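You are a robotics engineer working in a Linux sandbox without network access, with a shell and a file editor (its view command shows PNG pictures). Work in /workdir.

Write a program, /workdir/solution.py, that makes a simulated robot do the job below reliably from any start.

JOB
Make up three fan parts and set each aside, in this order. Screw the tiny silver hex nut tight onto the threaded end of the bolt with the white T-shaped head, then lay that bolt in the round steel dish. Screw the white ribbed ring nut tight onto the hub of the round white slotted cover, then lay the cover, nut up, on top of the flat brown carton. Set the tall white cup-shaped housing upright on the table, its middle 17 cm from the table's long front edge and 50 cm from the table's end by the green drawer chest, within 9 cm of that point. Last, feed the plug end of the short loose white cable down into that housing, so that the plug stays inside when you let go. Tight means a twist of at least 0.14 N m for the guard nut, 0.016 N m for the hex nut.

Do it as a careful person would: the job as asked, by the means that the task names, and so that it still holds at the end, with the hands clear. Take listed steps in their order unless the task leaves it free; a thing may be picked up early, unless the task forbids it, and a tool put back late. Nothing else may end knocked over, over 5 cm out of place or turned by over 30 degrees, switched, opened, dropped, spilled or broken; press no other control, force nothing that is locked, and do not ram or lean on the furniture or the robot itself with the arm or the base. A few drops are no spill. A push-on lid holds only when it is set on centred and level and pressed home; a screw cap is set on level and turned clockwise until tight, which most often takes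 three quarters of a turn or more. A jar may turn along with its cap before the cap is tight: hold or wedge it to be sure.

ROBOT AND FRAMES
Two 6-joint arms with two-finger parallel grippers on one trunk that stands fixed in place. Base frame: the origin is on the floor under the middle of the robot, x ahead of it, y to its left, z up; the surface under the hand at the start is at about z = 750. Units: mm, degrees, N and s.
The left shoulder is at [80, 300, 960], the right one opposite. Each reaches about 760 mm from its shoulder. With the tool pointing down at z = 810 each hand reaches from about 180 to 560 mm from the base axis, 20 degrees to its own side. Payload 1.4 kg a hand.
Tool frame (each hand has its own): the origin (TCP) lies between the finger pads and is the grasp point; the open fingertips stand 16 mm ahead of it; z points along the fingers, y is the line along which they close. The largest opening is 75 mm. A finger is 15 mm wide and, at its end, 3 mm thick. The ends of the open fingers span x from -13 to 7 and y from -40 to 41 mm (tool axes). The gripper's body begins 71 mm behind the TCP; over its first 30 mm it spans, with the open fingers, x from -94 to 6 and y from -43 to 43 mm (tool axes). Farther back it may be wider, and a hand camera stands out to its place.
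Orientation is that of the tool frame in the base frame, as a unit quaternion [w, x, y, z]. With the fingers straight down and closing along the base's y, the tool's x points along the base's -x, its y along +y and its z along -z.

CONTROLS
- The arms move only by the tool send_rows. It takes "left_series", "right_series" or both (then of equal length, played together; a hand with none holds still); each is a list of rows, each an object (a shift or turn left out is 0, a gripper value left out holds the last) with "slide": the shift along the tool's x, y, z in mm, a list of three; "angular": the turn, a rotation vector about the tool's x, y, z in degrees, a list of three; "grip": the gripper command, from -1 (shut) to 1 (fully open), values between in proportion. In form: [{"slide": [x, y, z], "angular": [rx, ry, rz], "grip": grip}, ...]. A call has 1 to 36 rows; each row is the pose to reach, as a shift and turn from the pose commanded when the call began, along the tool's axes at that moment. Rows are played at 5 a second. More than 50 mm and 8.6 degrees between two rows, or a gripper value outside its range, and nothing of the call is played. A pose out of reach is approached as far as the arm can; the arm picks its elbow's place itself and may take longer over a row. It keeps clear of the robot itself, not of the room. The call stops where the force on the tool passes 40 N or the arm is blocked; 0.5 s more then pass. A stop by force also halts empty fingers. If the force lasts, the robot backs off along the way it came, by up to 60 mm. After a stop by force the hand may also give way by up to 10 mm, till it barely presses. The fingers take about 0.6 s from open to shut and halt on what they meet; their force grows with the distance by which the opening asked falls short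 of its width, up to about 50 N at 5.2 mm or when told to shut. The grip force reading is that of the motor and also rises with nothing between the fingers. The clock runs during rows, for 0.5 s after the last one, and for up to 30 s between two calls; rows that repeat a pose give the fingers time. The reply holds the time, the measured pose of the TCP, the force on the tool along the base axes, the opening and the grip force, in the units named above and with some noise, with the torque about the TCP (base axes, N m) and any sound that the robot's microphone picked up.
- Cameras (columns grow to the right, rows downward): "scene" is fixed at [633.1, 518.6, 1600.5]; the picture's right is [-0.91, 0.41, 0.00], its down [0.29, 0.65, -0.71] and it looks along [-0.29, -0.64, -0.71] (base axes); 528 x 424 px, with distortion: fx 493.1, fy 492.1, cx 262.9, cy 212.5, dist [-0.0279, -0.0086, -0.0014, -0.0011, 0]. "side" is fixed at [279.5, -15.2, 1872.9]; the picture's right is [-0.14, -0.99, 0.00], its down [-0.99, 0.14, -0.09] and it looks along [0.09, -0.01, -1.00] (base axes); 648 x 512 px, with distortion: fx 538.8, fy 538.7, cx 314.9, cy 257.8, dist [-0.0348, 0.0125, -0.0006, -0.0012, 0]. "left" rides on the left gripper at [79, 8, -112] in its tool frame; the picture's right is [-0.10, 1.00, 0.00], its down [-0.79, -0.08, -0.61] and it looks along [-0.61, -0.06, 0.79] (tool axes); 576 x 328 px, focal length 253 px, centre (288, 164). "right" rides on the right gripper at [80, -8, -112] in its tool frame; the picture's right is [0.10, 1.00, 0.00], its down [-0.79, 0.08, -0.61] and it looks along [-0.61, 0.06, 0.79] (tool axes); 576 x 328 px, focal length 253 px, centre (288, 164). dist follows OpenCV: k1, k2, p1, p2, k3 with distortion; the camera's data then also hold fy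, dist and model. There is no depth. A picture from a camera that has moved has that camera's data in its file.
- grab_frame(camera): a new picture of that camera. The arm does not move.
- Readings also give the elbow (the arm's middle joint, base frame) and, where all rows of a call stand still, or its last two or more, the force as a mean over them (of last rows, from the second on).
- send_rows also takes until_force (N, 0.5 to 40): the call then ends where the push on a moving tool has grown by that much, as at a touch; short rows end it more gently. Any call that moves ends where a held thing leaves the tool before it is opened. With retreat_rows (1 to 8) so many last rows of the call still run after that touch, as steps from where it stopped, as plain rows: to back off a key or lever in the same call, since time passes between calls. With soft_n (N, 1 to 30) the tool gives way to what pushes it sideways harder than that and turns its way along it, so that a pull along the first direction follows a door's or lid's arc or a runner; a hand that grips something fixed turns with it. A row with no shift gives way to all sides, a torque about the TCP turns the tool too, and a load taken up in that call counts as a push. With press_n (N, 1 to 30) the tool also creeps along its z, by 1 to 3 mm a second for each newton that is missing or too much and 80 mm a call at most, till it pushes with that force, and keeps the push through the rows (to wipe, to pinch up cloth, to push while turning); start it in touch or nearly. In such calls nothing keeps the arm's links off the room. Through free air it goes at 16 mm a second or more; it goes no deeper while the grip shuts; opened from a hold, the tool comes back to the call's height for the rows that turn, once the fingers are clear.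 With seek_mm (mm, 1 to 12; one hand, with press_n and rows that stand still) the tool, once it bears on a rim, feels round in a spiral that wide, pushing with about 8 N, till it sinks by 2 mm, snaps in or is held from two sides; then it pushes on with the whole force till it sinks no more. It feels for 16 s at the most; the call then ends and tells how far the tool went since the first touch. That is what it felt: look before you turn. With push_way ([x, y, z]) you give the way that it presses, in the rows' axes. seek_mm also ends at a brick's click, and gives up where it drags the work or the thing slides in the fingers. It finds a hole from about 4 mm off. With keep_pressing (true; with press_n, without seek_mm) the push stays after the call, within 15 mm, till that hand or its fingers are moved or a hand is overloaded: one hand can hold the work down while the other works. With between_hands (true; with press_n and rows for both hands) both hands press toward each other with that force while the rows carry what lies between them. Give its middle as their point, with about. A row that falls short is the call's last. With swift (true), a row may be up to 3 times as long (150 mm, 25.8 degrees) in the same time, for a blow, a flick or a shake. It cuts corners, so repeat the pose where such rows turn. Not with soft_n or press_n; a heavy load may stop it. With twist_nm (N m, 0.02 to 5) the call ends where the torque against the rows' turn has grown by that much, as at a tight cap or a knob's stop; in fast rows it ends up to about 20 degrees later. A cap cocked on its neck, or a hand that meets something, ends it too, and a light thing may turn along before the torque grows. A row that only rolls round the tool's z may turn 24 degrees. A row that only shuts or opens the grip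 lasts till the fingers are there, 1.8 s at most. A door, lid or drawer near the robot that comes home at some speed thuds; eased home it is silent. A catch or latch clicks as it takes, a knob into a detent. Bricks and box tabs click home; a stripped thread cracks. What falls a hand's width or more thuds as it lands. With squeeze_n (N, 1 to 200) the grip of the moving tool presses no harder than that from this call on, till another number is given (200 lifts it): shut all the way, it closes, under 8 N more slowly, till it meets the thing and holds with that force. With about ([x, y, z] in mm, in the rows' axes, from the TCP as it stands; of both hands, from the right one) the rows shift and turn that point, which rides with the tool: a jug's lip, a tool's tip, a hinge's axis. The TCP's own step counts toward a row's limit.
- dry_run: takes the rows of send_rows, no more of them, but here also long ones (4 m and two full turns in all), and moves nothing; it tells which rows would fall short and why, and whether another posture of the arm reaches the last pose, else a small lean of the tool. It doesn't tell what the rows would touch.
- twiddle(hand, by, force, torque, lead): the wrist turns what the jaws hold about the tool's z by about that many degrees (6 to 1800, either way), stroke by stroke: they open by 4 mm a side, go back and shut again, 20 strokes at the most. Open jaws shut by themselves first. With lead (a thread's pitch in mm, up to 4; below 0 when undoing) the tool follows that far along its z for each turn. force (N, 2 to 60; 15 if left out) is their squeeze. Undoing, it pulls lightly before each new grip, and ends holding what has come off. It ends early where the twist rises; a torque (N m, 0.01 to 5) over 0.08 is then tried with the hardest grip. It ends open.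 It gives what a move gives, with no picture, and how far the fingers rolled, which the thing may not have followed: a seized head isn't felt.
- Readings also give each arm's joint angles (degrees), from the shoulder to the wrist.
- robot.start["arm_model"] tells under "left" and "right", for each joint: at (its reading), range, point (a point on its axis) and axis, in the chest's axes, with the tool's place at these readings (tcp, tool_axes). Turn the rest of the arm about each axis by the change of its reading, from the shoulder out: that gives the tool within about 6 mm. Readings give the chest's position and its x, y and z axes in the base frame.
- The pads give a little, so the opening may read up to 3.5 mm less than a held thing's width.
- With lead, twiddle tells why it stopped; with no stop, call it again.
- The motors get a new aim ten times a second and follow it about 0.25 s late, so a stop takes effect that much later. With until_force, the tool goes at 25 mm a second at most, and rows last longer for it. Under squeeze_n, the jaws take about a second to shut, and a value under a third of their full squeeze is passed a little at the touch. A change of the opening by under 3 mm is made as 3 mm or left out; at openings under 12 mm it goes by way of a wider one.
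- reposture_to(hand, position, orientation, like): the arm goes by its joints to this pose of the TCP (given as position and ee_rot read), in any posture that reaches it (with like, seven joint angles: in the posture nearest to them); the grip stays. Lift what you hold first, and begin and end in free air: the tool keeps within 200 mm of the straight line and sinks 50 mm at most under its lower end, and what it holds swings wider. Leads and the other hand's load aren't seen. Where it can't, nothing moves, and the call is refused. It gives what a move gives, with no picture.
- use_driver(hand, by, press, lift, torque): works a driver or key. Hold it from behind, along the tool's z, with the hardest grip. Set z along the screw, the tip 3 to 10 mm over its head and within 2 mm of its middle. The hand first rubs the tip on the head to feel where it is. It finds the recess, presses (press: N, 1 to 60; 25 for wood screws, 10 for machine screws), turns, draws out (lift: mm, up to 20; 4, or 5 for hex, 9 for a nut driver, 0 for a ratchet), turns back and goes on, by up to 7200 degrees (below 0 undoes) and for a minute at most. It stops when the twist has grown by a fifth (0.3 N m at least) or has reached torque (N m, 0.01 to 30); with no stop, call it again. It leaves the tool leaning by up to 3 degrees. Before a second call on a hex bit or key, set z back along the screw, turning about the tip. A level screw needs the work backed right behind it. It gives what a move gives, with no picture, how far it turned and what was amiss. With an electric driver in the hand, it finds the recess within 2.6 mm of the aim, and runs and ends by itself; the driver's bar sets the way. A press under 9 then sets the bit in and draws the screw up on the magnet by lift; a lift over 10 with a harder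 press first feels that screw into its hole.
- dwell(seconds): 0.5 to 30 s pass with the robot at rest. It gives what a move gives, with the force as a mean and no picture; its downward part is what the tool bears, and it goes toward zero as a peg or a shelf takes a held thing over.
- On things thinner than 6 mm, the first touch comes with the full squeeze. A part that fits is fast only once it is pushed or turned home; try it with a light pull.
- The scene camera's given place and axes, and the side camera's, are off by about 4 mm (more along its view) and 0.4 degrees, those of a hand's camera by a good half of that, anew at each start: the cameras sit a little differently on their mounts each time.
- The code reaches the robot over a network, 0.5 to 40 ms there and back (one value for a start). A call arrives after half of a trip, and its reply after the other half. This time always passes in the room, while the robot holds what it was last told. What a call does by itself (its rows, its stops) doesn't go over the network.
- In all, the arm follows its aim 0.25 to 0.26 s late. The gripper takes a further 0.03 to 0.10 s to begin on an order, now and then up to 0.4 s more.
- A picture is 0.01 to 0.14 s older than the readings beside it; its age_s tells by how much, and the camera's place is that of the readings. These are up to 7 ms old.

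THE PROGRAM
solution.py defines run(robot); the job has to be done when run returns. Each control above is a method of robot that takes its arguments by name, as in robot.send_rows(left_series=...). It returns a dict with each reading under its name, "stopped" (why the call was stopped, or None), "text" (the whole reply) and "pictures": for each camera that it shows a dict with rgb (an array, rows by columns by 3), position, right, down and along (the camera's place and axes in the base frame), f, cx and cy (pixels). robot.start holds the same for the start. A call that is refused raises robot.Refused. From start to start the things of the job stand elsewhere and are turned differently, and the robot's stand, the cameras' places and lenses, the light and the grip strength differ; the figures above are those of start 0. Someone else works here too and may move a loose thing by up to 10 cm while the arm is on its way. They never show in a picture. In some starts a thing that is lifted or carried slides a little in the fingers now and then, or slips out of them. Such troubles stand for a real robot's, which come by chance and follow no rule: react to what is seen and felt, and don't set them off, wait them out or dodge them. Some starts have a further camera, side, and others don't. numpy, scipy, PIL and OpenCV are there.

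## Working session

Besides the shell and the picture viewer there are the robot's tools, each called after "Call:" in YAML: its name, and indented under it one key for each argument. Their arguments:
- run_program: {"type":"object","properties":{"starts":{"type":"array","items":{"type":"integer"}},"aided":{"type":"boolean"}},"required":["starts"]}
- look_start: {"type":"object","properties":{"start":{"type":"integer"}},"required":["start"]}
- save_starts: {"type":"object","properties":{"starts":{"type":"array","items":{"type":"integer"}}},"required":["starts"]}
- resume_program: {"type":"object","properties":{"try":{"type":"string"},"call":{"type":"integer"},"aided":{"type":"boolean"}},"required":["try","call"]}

Start 0 reads:
time: 0.0
left_position: [399.5, 301.1, 884.9]
left_ee_rot: [0.005, 0.002, 1.0, 0.003]
left_ft_force: [-1.0, -0.3, -0.8]
left_moment: [0.04, -0.03, -0.02]
left_grip_width: 75.2
left_grip_force: 0.0
left_joint angles: [0.0, 26.8, 0.0, 93.1, 59.5, 90.3, -0.3]
left_elbow: [198.8, 299.9, 1196.0]
right_position: [396.9, -300.1, 883.5]
right_ee_rot: [0.0, -0.004, 1.0, -0.003]
right_ft_force: [0.0, 0.1, -0.5]
right_moment: [0.03, 0.03, 0.01]
right_grip_width: 75.2
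right_grip_force: 0.0
right_joint angles: [0.2, 26.8, 0.0, 93.5, 59.6, 90.4, -0.2]
right_elbow: [198.9, -299.1, 1196.0]
chest position: [-0.1, -0.1, 960.0]
chest axes: [[1.0, 0.0, 0.0], [0.0, 1.0, 0.0], [0.0, 0.0, 1.0]]
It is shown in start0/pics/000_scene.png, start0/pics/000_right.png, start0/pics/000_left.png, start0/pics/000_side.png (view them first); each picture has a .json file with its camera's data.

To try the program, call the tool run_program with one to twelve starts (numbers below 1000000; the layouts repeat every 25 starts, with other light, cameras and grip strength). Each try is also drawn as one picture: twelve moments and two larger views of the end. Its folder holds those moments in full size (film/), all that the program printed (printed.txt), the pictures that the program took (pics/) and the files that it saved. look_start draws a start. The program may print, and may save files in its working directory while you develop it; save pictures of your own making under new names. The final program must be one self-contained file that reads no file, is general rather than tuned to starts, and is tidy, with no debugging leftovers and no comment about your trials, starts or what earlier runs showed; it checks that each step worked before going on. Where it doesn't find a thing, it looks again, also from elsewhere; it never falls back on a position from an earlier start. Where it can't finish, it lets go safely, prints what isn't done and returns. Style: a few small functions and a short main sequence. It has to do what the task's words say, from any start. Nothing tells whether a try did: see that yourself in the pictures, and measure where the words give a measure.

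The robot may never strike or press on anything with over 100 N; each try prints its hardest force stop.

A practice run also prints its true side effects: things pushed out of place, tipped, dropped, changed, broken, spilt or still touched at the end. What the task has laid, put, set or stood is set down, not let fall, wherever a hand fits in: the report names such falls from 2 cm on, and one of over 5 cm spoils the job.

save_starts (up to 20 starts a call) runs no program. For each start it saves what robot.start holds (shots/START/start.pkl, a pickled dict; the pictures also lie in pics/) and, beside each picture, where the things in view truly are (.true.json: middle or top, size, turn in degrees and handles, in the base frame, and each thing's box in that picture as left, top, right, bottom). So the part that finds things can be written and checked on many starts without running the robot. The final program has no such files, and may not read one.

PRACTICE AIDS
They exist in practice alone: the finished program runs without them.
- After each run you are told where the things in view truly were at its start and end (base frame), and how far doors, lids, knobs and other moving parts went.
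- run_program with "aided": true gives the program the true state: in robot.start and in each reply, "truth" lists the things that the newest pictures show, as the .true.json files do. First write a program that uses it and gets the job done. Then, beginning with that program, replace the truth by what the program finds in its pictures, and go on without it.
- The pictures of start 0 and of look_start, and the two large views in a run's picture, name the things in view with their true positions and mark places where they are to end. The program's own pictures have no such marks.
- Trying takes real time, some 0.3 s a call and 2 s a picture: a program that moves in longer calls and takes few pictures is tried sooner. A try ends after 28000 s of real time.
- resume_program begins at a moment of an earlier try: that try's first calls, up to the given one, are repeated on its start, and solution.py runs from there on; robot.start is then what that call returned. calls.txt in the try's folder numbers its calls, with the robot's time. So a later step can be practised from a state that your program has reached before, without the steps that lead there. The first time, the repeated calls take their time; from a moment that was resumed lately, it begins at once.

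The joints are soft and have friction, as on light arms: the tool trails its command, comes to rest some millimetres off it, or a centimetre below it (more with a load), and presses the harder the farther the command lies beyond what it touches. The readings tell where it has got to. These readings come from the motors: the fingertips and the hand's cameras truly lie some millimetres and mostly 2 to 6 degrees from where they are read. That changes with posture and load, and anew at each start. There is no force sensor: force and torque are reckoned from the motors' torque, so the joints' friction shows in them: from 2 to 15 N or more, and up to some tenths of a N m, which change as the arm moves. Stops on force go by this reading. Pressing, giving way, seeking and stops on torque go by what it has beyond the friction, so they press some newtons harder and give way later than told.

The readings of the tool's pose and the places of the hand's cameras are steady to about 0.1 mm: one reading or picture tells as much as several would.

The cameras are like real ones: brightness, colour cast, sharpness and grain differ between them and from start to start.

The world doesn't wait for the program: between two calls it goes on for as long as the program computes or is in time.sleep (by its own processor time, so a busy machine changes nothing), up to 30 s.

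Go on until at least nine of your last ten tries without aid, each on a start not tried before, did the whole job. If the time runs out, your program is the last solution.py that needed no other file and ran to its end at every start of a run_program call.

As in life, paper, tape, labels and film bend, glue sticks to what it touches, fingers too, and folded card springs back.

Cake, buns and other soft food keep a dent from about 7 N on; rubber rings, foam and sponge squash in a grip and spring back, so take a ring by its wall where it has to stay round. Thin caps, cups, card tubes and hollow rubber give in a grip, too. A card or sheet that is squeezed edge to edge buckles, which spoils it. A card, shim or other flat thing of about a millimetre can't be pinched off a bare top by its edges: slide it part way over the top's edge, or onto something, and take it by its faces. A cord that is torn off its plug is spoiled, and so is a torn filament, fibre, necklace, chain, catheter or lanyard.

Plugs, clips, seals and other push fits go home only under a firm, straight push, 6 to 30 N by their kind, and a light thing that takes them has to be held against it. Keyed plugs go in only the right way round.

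```bash
cd /workdir && ls -laR . | head -50 && cat start0/pics/*.json && nproc && free -g && python3 -V
```

```text
.:
total 16
drwxr-xr-x  4 agent agent 4096 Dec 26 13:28 .
drwxr-xr-x 22 root  root  4096 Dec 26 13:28 ..
drwxr-xr-x  2 agent agent 4096 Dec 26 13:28 pics
drwxr-xr-x  3 agent agent 4096 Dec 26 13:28 start0

./pics:
total 8
drwxr-xr-x 2 agent agent 4096 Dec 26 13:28 .
drwxr-xr-x 4 agent agent 4096 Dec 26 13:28 ..

./start0:
total 12
drwxr-xr-x 3 agent agent 4096 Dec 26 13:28 .
drwxr-xr-x 4 agent agent 4096 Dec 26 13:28 ..
drwxr-xr-x 2 agent agent 4096 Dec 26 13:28 pics

./start0/pics:
total 1368
drwxr-xr-x 2 agent agent   4096 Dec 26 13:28 .
drwxr-xr-x 3 agent agent   4096 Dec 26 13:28 ..
-rw-r--r-- 1 agent agent    196 Jan  1  1970 000_left.json
-rw-r--r-- 1 agent agent 244322 Jan  1  1970 000_left.png
-rw-r--r-- 1 agent agent    194 Jan  1  1970 000_right.json
-rw-r--r-- 1 agent agent 317477 Jan  1  1970 000_right.png
-rw-r--r-- 1 agent agent    274 Jan  1  1970 000_scene.json
-rw-r--r-- 1 agent agent 356473 Jan  1  1970 000_scene.png
-rw-r--r-- 1 agent agent    277 Jan  1  1970 000_side.json
-rw-r--r-- 1 agent agent 450078 Jan  1  1970 000_side.png
{"position": [319.6, 308.3, 996.0], "right": [0.1026, 0.9947, 0.0079], "down": [0.7795, -0.0853, 0.6205], "along": [0.6179, -0.0575, -0.7842], "f": 253.0, "cx": 288.0, "cy": 164.0, "age_s": 0.098}{"position": [318.1, -306.9, 996.1], "right": [-0.1056, 0.9944, -0.007], "down": [0.7853, 0.0878, 0.6128], "along": [0.61, 0.0592, -0.7902], "f": 253.0, "cx": 288.0, "cy": 164.0, "age_s": 0.099}{"position": [633.1, 518.6, 1600.5], "right": [-0.913, 0.408, 0.0], "down": [0.2889, 0.6464, -0.7062], "along": [-0.2882, -0.6447, -0.708], "f": 493.1, "cx": 262.9, "cy": 212.5, "fy": 492.1, "dist": [-0.0279, -0.0086, -0.0014, -0.0011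, 0], "model": "radial", "age_s": 0.091}{"position": [279.5, -15.2, 1872.9], "right": [-0.1384, -0.9904, 0.0], "down": [-0.9863, 0.1378, -0.0905], "along": [0.0897, -0.0125, -0.9959], "f": 538.8, "cx": 314.9, "cy": 257.8, "fy": 538.7, "dist": [-0.0348, 0.0125, -0.0006, -0.0012, 0], "model": "radial", "age_s": 0.095}2
               total        used        free      shared  buff/cache   available
Mem:               3           0           3           0           0           3
Swap:              0           0           0
Python 3.13.15
```

View /workdir/start0/pics/000_scene.png

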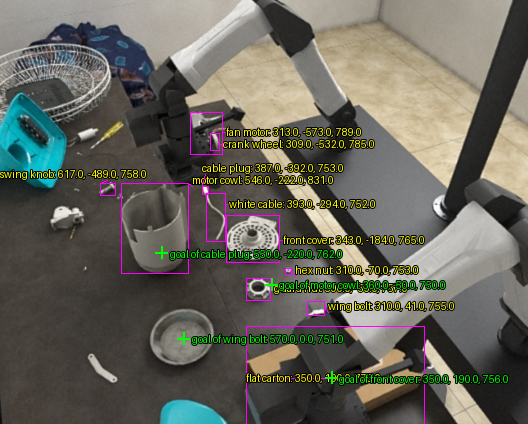

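View /workdir/start0/pics/000_side.png

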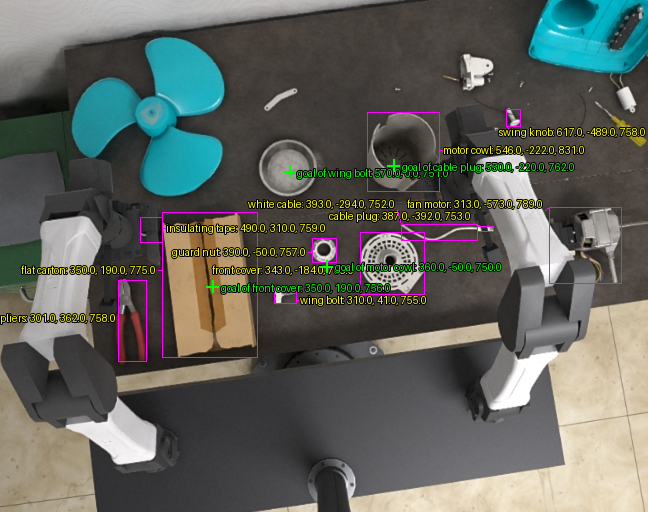

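View /workdir/start0/pics/000_left.png

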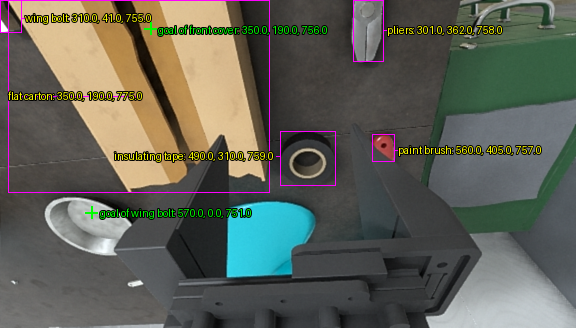

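View /workdir/start0/pics/000_right.png

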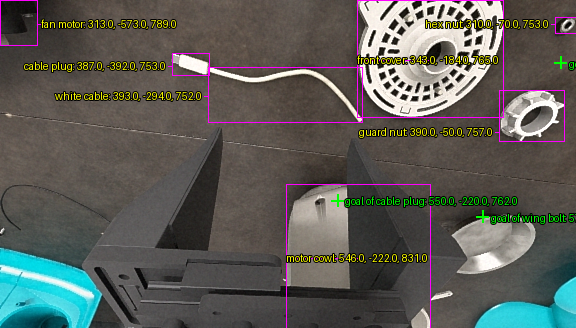

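Call:
save_starts:
  starts: [0,1,2,3,4,5,6,7,8,9,10,11,12,13,14,15,16,17,18,19]

```text
shots/0: start.pkl, pics/000_scene.true.json, pics/000_right.true.json, pics/000_left.true.json, pics/000_side.true.json
shots/1: start.pkl, pics/000_scene.true.json, pics/000_right.true.json, pics/000_left.true.json, pics/000_side.true.json
shots/2: start.pkl, pics/000_scene.true.json, pics/000_right.true.json, pics/000_left.true.json, pics/000_side.true.json
shots/3: start.pkl, pics/000_scene.true.json, pics/000_right.true.json, pics/000_left.true.json, pics/000_side.true.json
shots/4: start.pkl, pics/000_scene.true.json, pics/000_right.true.json, pics/000_left.true.json, pics/000_side.true.json
shots/5: start.pkl, pics/000_scene.true.json, pics/000_right.true.json, pics/000_left.true.json, pics/000_side.true.json
shots/6: start.pkl, pics/000_scene.true.json, pics/000_right.true.json, pics/000_left.true.json, pics/000_side.true.json
shots/7: start.pkl, pics/000_scene.true.json, pics/000_right.true.json, pics/000_left.true.json, pics/000_side.true.json
shots/8: start.pkl, pics/000_scene.true.json, pics/000_right.true.json, pics/000_left.true.json, pics/000_side.true.json
shots/9: start.pkl, pics/000_scene.true.json, pics/000_right.true.json, pics/000_left.true.json, pics/000_side.true.json
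shots/10: start.pkl, pics/000_scene.true.json, pics/000_right.true.json, pics/000_left.true.json, pics/000_side.true.json
shots/11: start.pkl, pics/000_scene.true.json, pics/000_right.true.json, pics/000_left.true.json, pics/000_side.true.json
shots/12: start.pkl, pics/000_scene.true.json, pics/000_right.true.json, pics/000_left.true.json, pics/000_side.true.json
shots/13: start.pkl, pics/000_scene.true.json, pics/000_right.true.json, pics/000_left.true.json, pics/000_side.true.json
shots/14: start.pkl, pics/000_scene.true.json, pics/000_right.true.json, pics/000_left.true.json, pics/000_side.true.json
shots/15: start.pkl, pics/000_scene.true.json, pics/000_right.true.json, pics/000_left.true.json, pics/000_side.true.json
shots/16: start.pkl, pics/000_scene.true.json, pics/000_right.true.json, pics/000_left.true.json, pics/000_side.true.json
shots/17: start.pkl, pics/000_scene.true.json, pics/000_right.true.json, pics/000_left.true.json, pics/000_side.true.json
shots/18: start.pkl, pics/000_scene.true.json, pics/000_right.true.json, pics/000_left.true.json, pics/000_side.true.json
shots/19: start.pkl, pics/000_scene.true.json, pics/000_right.true.json, pics/000_left.true.json, pics/000_side.true.json
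```

```bash
cd /workdir && ls -R shots/0; for c in scene side left right; do echo $c; cat shots/0/pics/000_$c.true.json; echo; done; python3 -c "
import pickle,pprint
d=pickle.load(open('shots/0/start.pkl','rb'))
for k,v in d.items():
    if k=='pictures':
        for c,p in v.items(): print(c,{a:(b if a!='rgb' else b.shape) for a,b in p.items()})
    else: print(k, v)
"; pip list 2>/dev/null
```

```text
shots/0:
pics
start.pkl

shots/0/pics:
000_left.json
000_left.png
000_left.true.json
000_right.json
000_right.png
000_right.true.json
000_scene.json
000_scene.png
000_scene.true.json
000_side.json
000_side.png
000_side.true.json
scene
{"time_s": 0.0, "things": [{"name": "wing bolt", "centre": [310.0, 41.0, 755.0], "size": [33.0, 12.0, 43.0], "yaw": 0.0, "tilt": 96, "foot_top_z": [747.0, 763.0], "box": [307, 301, 324, 315]}, {"name": "steel screw dish", "top": [570.0, 0.0, 751.0], "size": [64.0, 64.0], "yaw": -90.0}, {"name": "front cover", "centre": [343.0, -184.0, 765.0], "size": [129.0, 119.0, 30.0], "yaw": -136.0, "tilt": 0, "foot_top_z": [750.0, 780.0], "box": [226, 215, 279, 262]}, {"name": "flat carton", "centre": [350.0, 190.0, 775.0], "size": [270.0, 150.0, 50.0], "yaw": 0.0, "tilt": 0, "foot_top_z": [750.0, 800.0], "box": [246, 326, 424, 430]}, {"name": "motor cowl", "centre": [546.0, -222.0, 831.0], "size": [126.0, 119.0, 162.0], "yaw": -150.0, "tilt": 0, "foot_top_z": [750.0, 911.0], "box": [121, 183, 188, 273]}, {"name": "table's front leaf", "top": [310.0, -30.0, 750.0], "size": [420.0, 230.0], "yaw": -90.0}, {"name": "cable plug", "centre": [387.0, -392.0, 753.0], "size": [33.0, 11.0, 6.0], "yaw": 80.0, "tilt": 0, "foot_top_z": [750.0, 756.0], "box": [202, 186, 208, 194]}, {"name": "white cable", "centre": [393.0, -294.0, 752.0], "corners": [[420.0, -219.0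, 752.0], [420.0, -219.0, 752.0], [390.0, -377.0, 752.0], [390.0, -377.0, 752.0]], "top_z": 752.0, "box": [206, 193, 225, 241]}, {"name": "insulating tape", "centre": [490.0, 310.0, 759.0], "size": [62.0, 62.0, 19.0], "yaw": -90.0, "tilt": 0, "foot_top_z": [750.0, 769.0]}, {"name": "pliers", "centre": [301.0, 362.0, 758.0], "size": [173.0, 40.0, 16.0], "yaw": 0.0, "tilt": 1, "foot_top_z": [748.0, 767.0], "handles": [[261.0, 370.0, 757.0]]}, {"name": "paint brush", "centre": [560.0, 405.0, 757.0], "size": [176.0, 41.0, 13.0], "yaw": 7.0, "tilt": 0, "foot_top_z": [750.0, 763.0], "handles": [[509.0, 399.0, 756.0]]}, {"name": "crank wheel", "centre": [309.0, -532.0, 785.0], "moves": "turns", "axis": [1.0, 0.0, 0.0], "pivot": [310.0, -531.0, 785.0], "now": 0.0, "shut_open": [0.0, 360.0], "box": [210, 133, 219, 150]}, {"name": "hex nut", "centre": [310.0, -70.0, 753.0], "size": [12.0, 11.0, 5.0], "yaw": -90.0, "tilt": 0, "foot_top_z": [750.0, 755.0], "box": [285, 268, 291, 274]}, {"name": "guard nut", "centre": [390.0, -50.0, 757.0], "size": [47.0, 45.0, 14.0], "yaw": -90.0, "tilt": 0, "foot_top_z": [750.0, 764.0], "box": [246, 278, 270, 300]}, {"name": "fan motor", "centre": [313.0, -573.0, 789.0], "size": [144.0, 78.0, 152.0], "yaw": -90.0, "tilt": 90, "foot_top_z": [750.0, 828.0], "box": [190, 112, 222, 154]}, {"name": "swing knob", "centre": [617.0, -489.0, 758.0], "size": [22.0, 22.0, 37.0], "yaw": -113.0, "tilt": 79, "foot_top_z": [742.0, 774.0], "box": [100, 183, 115, 195]}]}
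side
{"time_s": 0.0, "things": [{"name": "wing bolt", "centre": [310.0, 41.0, 755.0], "size": [33.0, 12.0, 43.0], "yaw": 0.0, "tilt": 96, "foot_top_z": [747.0, 763.0], "box": [274, 287, 296, 303]}, {"name": "steel screw dish", "top": [570.0, 0.0, 751.0], "size": [64.0, 64.0], "yaw": -90.0}, {"name": "front cover", "centre": [343.0, -184.0, 765.0], "size": [129.0, 119.0, 30.0], "yaw": -136.0, "tilt": 0, "foot_top_z": [750.0, 780.0], "box": [360, 232, 424, 294]}, {"name": "flat carton", "centre": [350.0, 190.0, 775.0], "size": [270.0, 150.0, 50.0], "yaw": 0.0, "tilt": 0, "foot_top_z": [750.0, 800.0], "box": [162, 212, 257, 357]}, {"name": "motor cowl", "centre": [546.0, -222.0, 831.0], "size": [126.0, 119.0, 162.0], "yaw": -150.0, "tilt": 0, "foot_top_z": [750.0, 911.0], "box": [367, 112, 439, 191]}, {"name": "table's front leaf", "top": [310.0, -30.0, 750.0], "size": [420.0, 230.0], "yaw": -90.0}, {"name": "cable plug", "centre": [387.0, -392.0, 753.0], "size": [33.0, 11.0, 6.0], "yaw": 80.0, "tilt": 0, "foot_top_z": [750.0, 756.0], "box": [477, 226, 493, 231]}, {"name": "white cable", "centre": [393.0, -294.0, 752.0], "corners": [[420.0, -219.0, 752.0], [420.0, -219.0, 752.0], [390.0, -377.0, 752.0], [390.0, -377.0, 752.0]], "top_z": 752.0, "box": [401, 224, 477, 240]}, {"name": "insulating tape", "centre": [490.0, 310.0, 759.0], "size": [62.0, 62.0, 19.0], "yaw": -90.0, "tilt": 0, "foot_top_z": [750.0, 769.0], "box": [140, 217, 162, 242]}, {"name": "pliers", "centre": [301.0, 362.0, 758.0], "size": [173.0, 40.0, 16.0], "yaw": 0.0, "tilt": 1, "foot_top_z": [748.0, 767.0], "handles": [[261.0, 370.0, 757.0]], "box": [118, 280, 146, 361]}, {"name": "paint brush", "centre": [560.0, 405.0, 757.0], "size": [176.0, 41.0, 13.0], "yaw": 7.0, "tilt": 0, "foot_top_z": [750.0, 763.0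], "handles": [[509.0, 399.0, 756.0]]}, {"name": "crank wheel", "centre": [309.0, -532.0, 785.0], "moves": "turns", "axis": [1.0, 0.0, 0.0], "pivot": [310.0, -531.0, 785.0], "now": 0.0, "shut_open": [0.0, 360.0]}, {"name": "hex nut", "centre": [310.0, -70.0, 753.0], "size": [12.0, 11.0, 5.0], "yaw": -90.0, "tilt": 0, "foot_top_z": [750.0, 755.0]}, {"name": "guard nut", "centre": [390.0, -50.0, 757.0], "size": [47.0, 45.0, 14.0], "yaw": -90.0, "tilt": 0, "foot_top_z": [750.0, 764.0], "box": [312, 238, 336, 262]}, {"name": "fan motor", "centre": [313.0, -573.0, 789.0], "size": [144.0, 78.0, 152.0], "yaw": -90.0, "tilt": 90, "foot_top_z": [750.0, 828.0], "box": [549, 207, 621, 283]}, {"name": "swing knob", "centre": [617.0, -489.0, 758.0], "size": [22.0, 22.0, 37.0], "yaw": -113.0, "tilt": 79, "foot_top_z": [742.0, 774.0], "box": [506, 109, 520, 126]}]}
left
{"time_s": 0.0, "things": [{"name": "wing bolt", "centre": [310.0, 41.0, 755.0], "size": [33.0, 12.0, 43.0], "yaw": 0.0, "tilt": 96, "foot_top_z": [747.0, 763.0], "box": [0, 0, 21, 32]}, {"name": "steel screw dish", "top": [570.0, 0.0, 751.0], "size": [64.0, 64.0], "yaw": -90.0}, {"name": "front cover", "centre": [343.0, -184.0, 765.0], "size": [129.0, 119.0, 30.0], "yaw": -136.0, "tilt": 0, "foot_top_z": [750.0, 780.0]}, {"name": "flat carton", "centre": [350.0, 190.0, 775.0], "size": [270.0, 150.0, 50.0], "yaw": 0.0, "tilt": 0, "foot_top_z": [750.0, 800.0], "box": [8, 0, 269, 192]}, {"name": "motor cowl", "centre": [546.0, -222.0, 831.0], "size": [126.0, 119.0, 162.0], "yaw": -150.0, "tilt": 0, "foot_top_z": [750.0, 911.0]}, {"name": "table's front leaf", "top": [310.0, -30.0, 750.0], "size": [420.0, 230.0], "yaw": -90.0}, {"name": "cable plug", "centre": [387.0, -392.0, 753.0], "size": [33.0, 11.0, 6.0], "yaw": 80.0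, "tilt": 0, "foot_top_z": [750.0, 756.0]}, {"name": "white cable", "centre": [393.0, -294.0, 752.0], "corners": [[420.0, -219.0, 752.0], [420.0, -219.0, 752.0], [390.0, -377.0, 752.0], [390.0, -377.0, 752.0]], "top_z": 752.0}, {"name": "insulating tape", "centre": [490.0, 310.0, 759.0], "size": [62.0, 62.0, 19.0], "yaw": -90.0, "tilt": 0, "foot_top_z": [750.0, 769.0], "box": [280, 131, 335, 185]}, {"name": "pliers", "centre": [301.0, 362.0, 758.0], "size": [173.0, 40.0, 16.0], "yaw": 0.0, "tilt": 1, "foot_top_z": [748.0, 767.0], "handles": [[261.0, 370.0, 757.0]], "box": [353, 0, 383, 61]}, {"name": "paint brush", "centre": [560.0, 405.0, 757.0], "size": [176.0, 41.0, 13.0], "yaw": 7.0, "tilt": 0, "foot_top_z": [750.0, 763.0], "handles": [[509.0, 399.0, 756.0]], "box": [372, 134, 394, 161]}, {"name": "crank wheel", "centre": [309.0, -532.0, 785.0], "moves": "turns", "axis": [1.0, 0.0, 0.0], "pivot": [310.0, -531.0, 785.0], "now": 0.0, "shut_open": [0.0, 360.0]}, {"name": "hex nut", "centre": [310.0, -70.0, 753.0], "size": [12.0, 11.0, 5.0], "yaw": -90.0, "tilt": 0, "foot_top_z": [750.0, 755.0]}, {"name": "guard nut", "centre": [390.0, -50.0, 757.0], "size": [47.0, 45.0, 14.0], "yaw": -90.0, "tilt": 0, "foot_top_z": [750.0, 764.0]}, {"name": "fan motor", "centre": [313.0, -573.0, 789.0], "size": [144.0, 78.0, 152.0], "yaw": -90.0, "tilt": 90, "foot_top_z": [750.0, 828.0]}, {"name": "swing knob", "centre": [617.0, -489.0, 758.0], "size": [22.0, 22.0, 37.0], "yaw": -113.0, "tilt": 79, "foot_top_z": [742.0, 774.0]}]}
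right
{"time_s": 0.0, "things": [{"name": "wing bolt", "centre": [310.0, 41.0, 755.0], "size": [33.0, 12.0, 43.0], "yaw": 0.0, "tilt": 96, "foot_top_z": [747.0, 763.0]}, {"name": "steel screw dish", "top": [570.0, 0.0, 751.0], "size": [64.0, 64.0], "yaw": -90.0}, {"name": "front cover", "centre": [343.0, -184.0, 765.0], "size": [129.0, 119.0, 30.0], "yaw": -136.0, "tilt": 0, "foot_top_z": [750.0, 780.0], "box": [357, 0, 503, 117]}, {"name": "flat carton", "centre": [350.0, 190.0, 775.0], "size": [270.0, 150.0, 50.0], "yaw": 0.0, "tilt": 0, "foot_top_z": [750.0, 800.0]}, {"name": "motor cowl", "centre": [546.0, -222.0, 831.0], "size": [126.0, 119.0, 162.0], "yaw": -150.0, "tilt": 0, "foot_top_z": [750.0, 911.0], "box": [286, 184, 430, 328]}, {"name": "table's front leaf", "top": [310.0, -30.0, 750.0], "size": [420.0, 230.0], "yaw": -90.0}, {"name": "cable plug", "centre": [387.0, -392.0, 753.0], "size": [33.0, 11.0, 6.0], "yaw": 80.0, "tilt": 0, "foot_top_z": [750.0, 756.0], "box": [172, 53, 209, 75]}, {"name": "white cable", "centre": [393.0, -294.0, 752.0], "corners": [[420.0, -219.0, 752.0], [420.0, -219.0, 752.0], [390.0, -377.0, 752.0], [390.0, -377.0, 752.0]], "top_z": 752.0, "box": [208, 67, 362, 122]}, {"name": "insulating tape", "centre": [490.0, 310.0, 759.0], "size": [62.0, 62.0, 19.0], "yaw": -90.0, "tilt": 0, "foot_top_z": [750.0, 769.0]}, {"name": "pliers", "centre": [301.0, 362.0, 758.0], "size": [173.0, 40.0, 16.0], "yaw": 0.0, "tilt": 1, "foot_top_z": [748.0, 767.0], "handles": [[261.0, 370.0, 757.0]]}, {"name": "paint brush", "centre": [560.0, 405.0, 757.0], "size": [176.0, 41.0, 13.0], "yaw": 7.0, "tilt": 0, "foot_top_z": [750.0, 763.0], "handles": [[509.0, 399.0, 756.0]]}, {"name": "crank wheel", "centre": [309.0, -532.0, 785.0], "moves": "turns", "axis":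 [1.0, 0.0, 0.0], "pivot": [310.0, -531.0, 785.0], "now": 0.0, "shut_open": [0.0, 360.0]}, {"name": "hex nut", "centre": [310.0, -70.0, 753.0], "size": [12.0, 11.0, 5.0], "yaw": -90.0, "tilt": 0, "foot_top_z": [750.0, 755.0], "box": [555, 17, 576, 33]}, {"name": "guard nut", "centre": [390.0, -50.0, 757.0], "size": [47.0, 45.0, 14.0], "yaw": -90.0, "tilt": 0, "foot_top_z": [750.0, 764.0], "box": [499, 90, 564, 141]}, {"name": "fan motor", "centre": [313.0, -573.0, 789.0], "size": [144.0, 78.0, 152.0], "yaw": -90.0, "tilt": 90, "foot_top_z": [750.0, 828.0], "box": [0, 0, 37, 45]}, {"name": "swing knob", "centre": [617.0, -489.0, 758.0], "size": [22.0, 22.0, 37.0], "yaw": -113.0, "tilt": 79, "foot_top_z": [742.0, 774.0]}]}
stopped None
text time: 0.0
left_position: [399.5, 301.1, 884.9]
left_ee_rot: [0.005, 0.002, 1.0, 0.003]
left_ft_force: [-1.0, -0.3, -0.8]
left_moment: [0.04, -0.03, -0.02]
left_grip_width: 75.2
left_grip_force: 0.0
left_joint angles: [0.0, 26.8, 0.0, 93.1, 59.5, 90.3, -0.3]
left_elbow: [198.8, 299.9, 1196.0]
right_position: [396.9, -300.1, 883.5]
right_ee_rot: [0.0, -0.004, 1.0, -0.003]
right_ft_force: [0.0, 0.1, -0.5]
right_moment: [0.03, 0.03, 0.01]
right_grip_width: 75.2
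right_grip_force: 0.0
right_joint angles: [0.2, 26.8, 0.0, 93.5, 59.6, 90.4, -0.2]
right_elbow: [198.9, -299.1, 1196.0]
chest position: [-0.1, -0.1, 960.0]
chest axes: [[1.0, 0.0, 0.0], [0.0, 1.0, 0.0], [0.0, 0.0, 1.0]]
time 0.0
left_position [399.5, 301.1, 884.9]
left_ee_rot [0.005, 0.002, 1.0, 0.003]
left_ft_force [-1.0, -0.3, -0.8]
left_moment [0.04, -0.03, -0.02]
left_grip_width 75.2
left_grip_force 0.0
left_joint angles [0.0, 26.8, 0.0, 93.1, 59.5, 90.3, -0.3]
left_elbow [198.8, 299.9, 1196.0]
right_position [396.9, -300.1, 883.5]
right_ee_rot [0.0, -0.004, 1.0, -0.003]
right_ft_force [0.0, 0.1, -0.5]
right_moment [0.03, 0.03, 0.01]
right_grip_width 75.2
right_grip_force 0.0
right_joint angles [0.2, 26.8, 0.0, 93.5, 59.6, 90.4, -0.2]
right_elbow [198.9, -299.1, 1196.0]
chest position [-0.1, -0.1, 960.0]
chest axes [[1.0, 0.0, 0.0], [0.0, 1.0, 0.0], [0.0, 0.0, 1.0]]
scene {'position': array([ 633.1,  518.6, 1600.5]), 'right': array([-0.913,  0.408,  0.   ]), 'down': array([ 0.2889,  0.6464, -0.7062]), 'along': array([-0.2882, -0.6447, -0.708 ]), 'f': 493.1, 'cx': 262.9, 'cy': 212.5, 'fy': 492.1, 'dist': array([-0.0279, -0.0086, -0.0014, -0.0011,  0.    ]), 'model': 'radial', 'age_s': 0.091, 'rgb': (424, 528, 3)}
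right {'position': array([ 318.1, -306.9,  996.1]), 'right': array([-0.1056,  0.9944, -0.007 ]), 'down': array([0.7853, 0.0878, 0.6128]), 'along': array([ 0.61  ,  0.0592, -0.7902]), 'f': 253.0, 'cx': 288.0, 'cy': 164.0, 'age_s': 0.099, 'rgb': (328, 576, 3)}
left {'position': array([319.6, 308.3, 996. ]), 'right': array([0.1026, 0.9947, 0.0079]), 'down': array([ 0.7795, -0.0853,  0.6205]), 'along': array([ 0.6179, -0.0575, -0.7842]), 'f': 253.0, 'cx': 288.0, 'cy': 164.0, 'age_s': 0.098, 'rgb': (328, 576, 3)}
side {'position': array([ 279.5,  -15.2, 1872.9]), 'right': array([-0.1384, -0.9904,  0.    ]), 'down': array([-0.9863,  0.1378, -0.0905]), 'along': array([ 0.0897, -0.0125, -0.9959]), 'f': 538.8, 'cx': 314.9, 'cy': 257.8, 'fy': 538.7, 'dist': array([-0.0348,  0.0125, -0.0006, -0.0012,  0.    ]), 'model': 'radial', 'age_s': 0.095, 'rgb': (512, 648, 3)}
arm_model {'left': {'at': [0.01, 26.75, 0.0, 93.14, 59.49, 90.35, -0.3], 'range': [[-148.0, 173.0], [-88.0, 118.0], [0.0, 0.0], [2.0, 175.0], [-88.0, 88.0], [2.0, 178.0], [-118.0, 118.0]], 'point': [[60.0, 300.0, -40.9], [80.0, 300.0, 0.0], [80.0, 300.0, 0.0], [198.8, 300.0, 235.7], [441.1, 299.9, 165.7], [481.4, 300.0, 92.1], [442.3, 300.2, 56.4]], 'axis': [[0.0, 0.0, -1.0], [0.0001, 1.0, 0.0], [0.0, 0.0, 0.0], [0.0001, 1.0, 0.0], [0.0001, 1.0, 0.0], [0.9999, -0.0001, 0.0107], [-0.0107, -0.0061, 0.9999]], 'slides': [False, False, False, False, False, False, False], 'tcp': [399.7, 301.2, -75.1], 'tool_axes': [[-0.9999, 0.0053, -0.0107], [0.0052, 1.0, 0.0062], [0.0107, 0.0061, -0.9999]]}, 'right': {'at': [0.23, 26.81, 0.0, 93.5, 59.64, 90.42, -0.22], 'range': [[-148.0, 173.0], [-88.0, 118.0], [0.0, 0.0], [2.0, 175.0], [-88.0, 88.0], [2.0, 178.0], [-118.0, 118.0]], 'point': [[60.0, -300.0, -40.9], [80.0, -299.9, 0.0], [80.0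, -299.9, 0.0], [199.1, -299.4, 235.6], [440.9, -298.4, 163.7], [480.4, -298.3, 89.8], [440.9, -298.7, 54.5]], 'axis': [[0.0, 0.0, 1.0], [-0.0041, 1.0, 0.0], [0.0, 0.0, 0.0], [-0.0041, 1.0, 0.0], [-0.0041, 1.0, 0.0], [-1.0, -0.0041, -0.0007], [0.0008, -0.0073, -1.0]], 'slides': [False, False, False, False, False, False, False], 'tcp': [397.0, -300.0, -76.6], 'tool_axes': [[-1.0, -0.0079, -0.0007], [-0.0079, 0.9999, -0.0073], [0.0008, -0.0073, -1.0]]}}
```

Call:
save_starts:
  starts: [20,21,22,23,24,25,26,27,28,29,30,31,32,33,34,35,36,37,38,39]

```text
shots/20: start.pkl, pics/000_scene.true.json, pics/000_right.true.json, pics/000_left.true.json, pics/000_side.true.json
shots/21: start.pkl, pics/000_scene.true.json, pics/000_right.true.json, pics/000_left.true.json, pics/000_side.true.json
shots/22: start.pkl, pics/000_scene.true.json, pics/000_right.true.json, pics/000_left.true.json, pics/000_side.true.json
shots/23: start.pkl, pics/000_scene.true.json, pics/000_right.true.json, pics/000_left.true.json, pics/000_side.true.json
shots/24: start.pkl, pics/000_scene.true.json, pics/000_right.true.json, pics/000_left.true.json, pics/000_side.true.json
shots/25: start.pkl, pics/000_scene.true.json, pics/000_right.true.json, pics/000_left.true.json, pics/000_side.true.json
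shots/26: start.pkl, pics/000_scene.true.json, pics/000_right.true.json, pics/000_left.true.json, pics/000_side.true.json
shots/27: start.pkl, pics/000_scene.true.json, pics/000_right.true.json, pics/000_left.true.json, pics/000_side.true.json
shots/28: start.pkl, pics/000_scene.true.json, pics/000_right.true.json, pics/000_left.true.json, pics/000_side.true.json
shots/29: start.pkl, pics/000_scene.true.json, pics/000_right.true.json, pics/000_left.true.json, pics/000_side.true.json
shots/30: start.pkl, pics/000_scene.true.json, pics/000_right.true.json, pics/000_left.true.json, pics/000_side.true.json
shots/31: start.pkl, pics/000_scene.true.json, pics/000_right.true.json, pics/000_left.true.json, pics/000_side.true.json
shots/32: start.pkl, pics/000_scene.true.json, pics/000_right.true.json, pics/000_left.true.json, pics/000_side.true.json
shots/33: start.pkl, pics/000_scene.true.json, pics/000_right.true.json, pics/000_left.true.json, pics/000_side.true.json
shots/34: start.pkl, pics/000_scene.true.json, pics/000_right.true.json, pics/000_left.true.json, pics/000_side.true.json
shots/35: start.pkl, pics/000_scene.true.json, pics/000_right.true.json, pics/000_left.true.json, pics/000_side.true.json
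shots/36: start.pkl, pics/000_scene.true.json, pics/000_right.true.json, pics/000_left.true.json, pics/000_side.true.json
shots/37: start.pkl, pics/000_scene.true.json, pics/000_right.true.json, pics/000_left.true.json, pics/000_side.true.json
shots/38: start.pkl, pics/000_scene.true.json, pics/000_right.true.json, pics/000_left.true.json, pics/000_side.true.json
shots/39: start.pkl, pics/000_scene.true.json, pics/000_right.true.json, pics/000_left.true.json, pics/000_side.true.json
```

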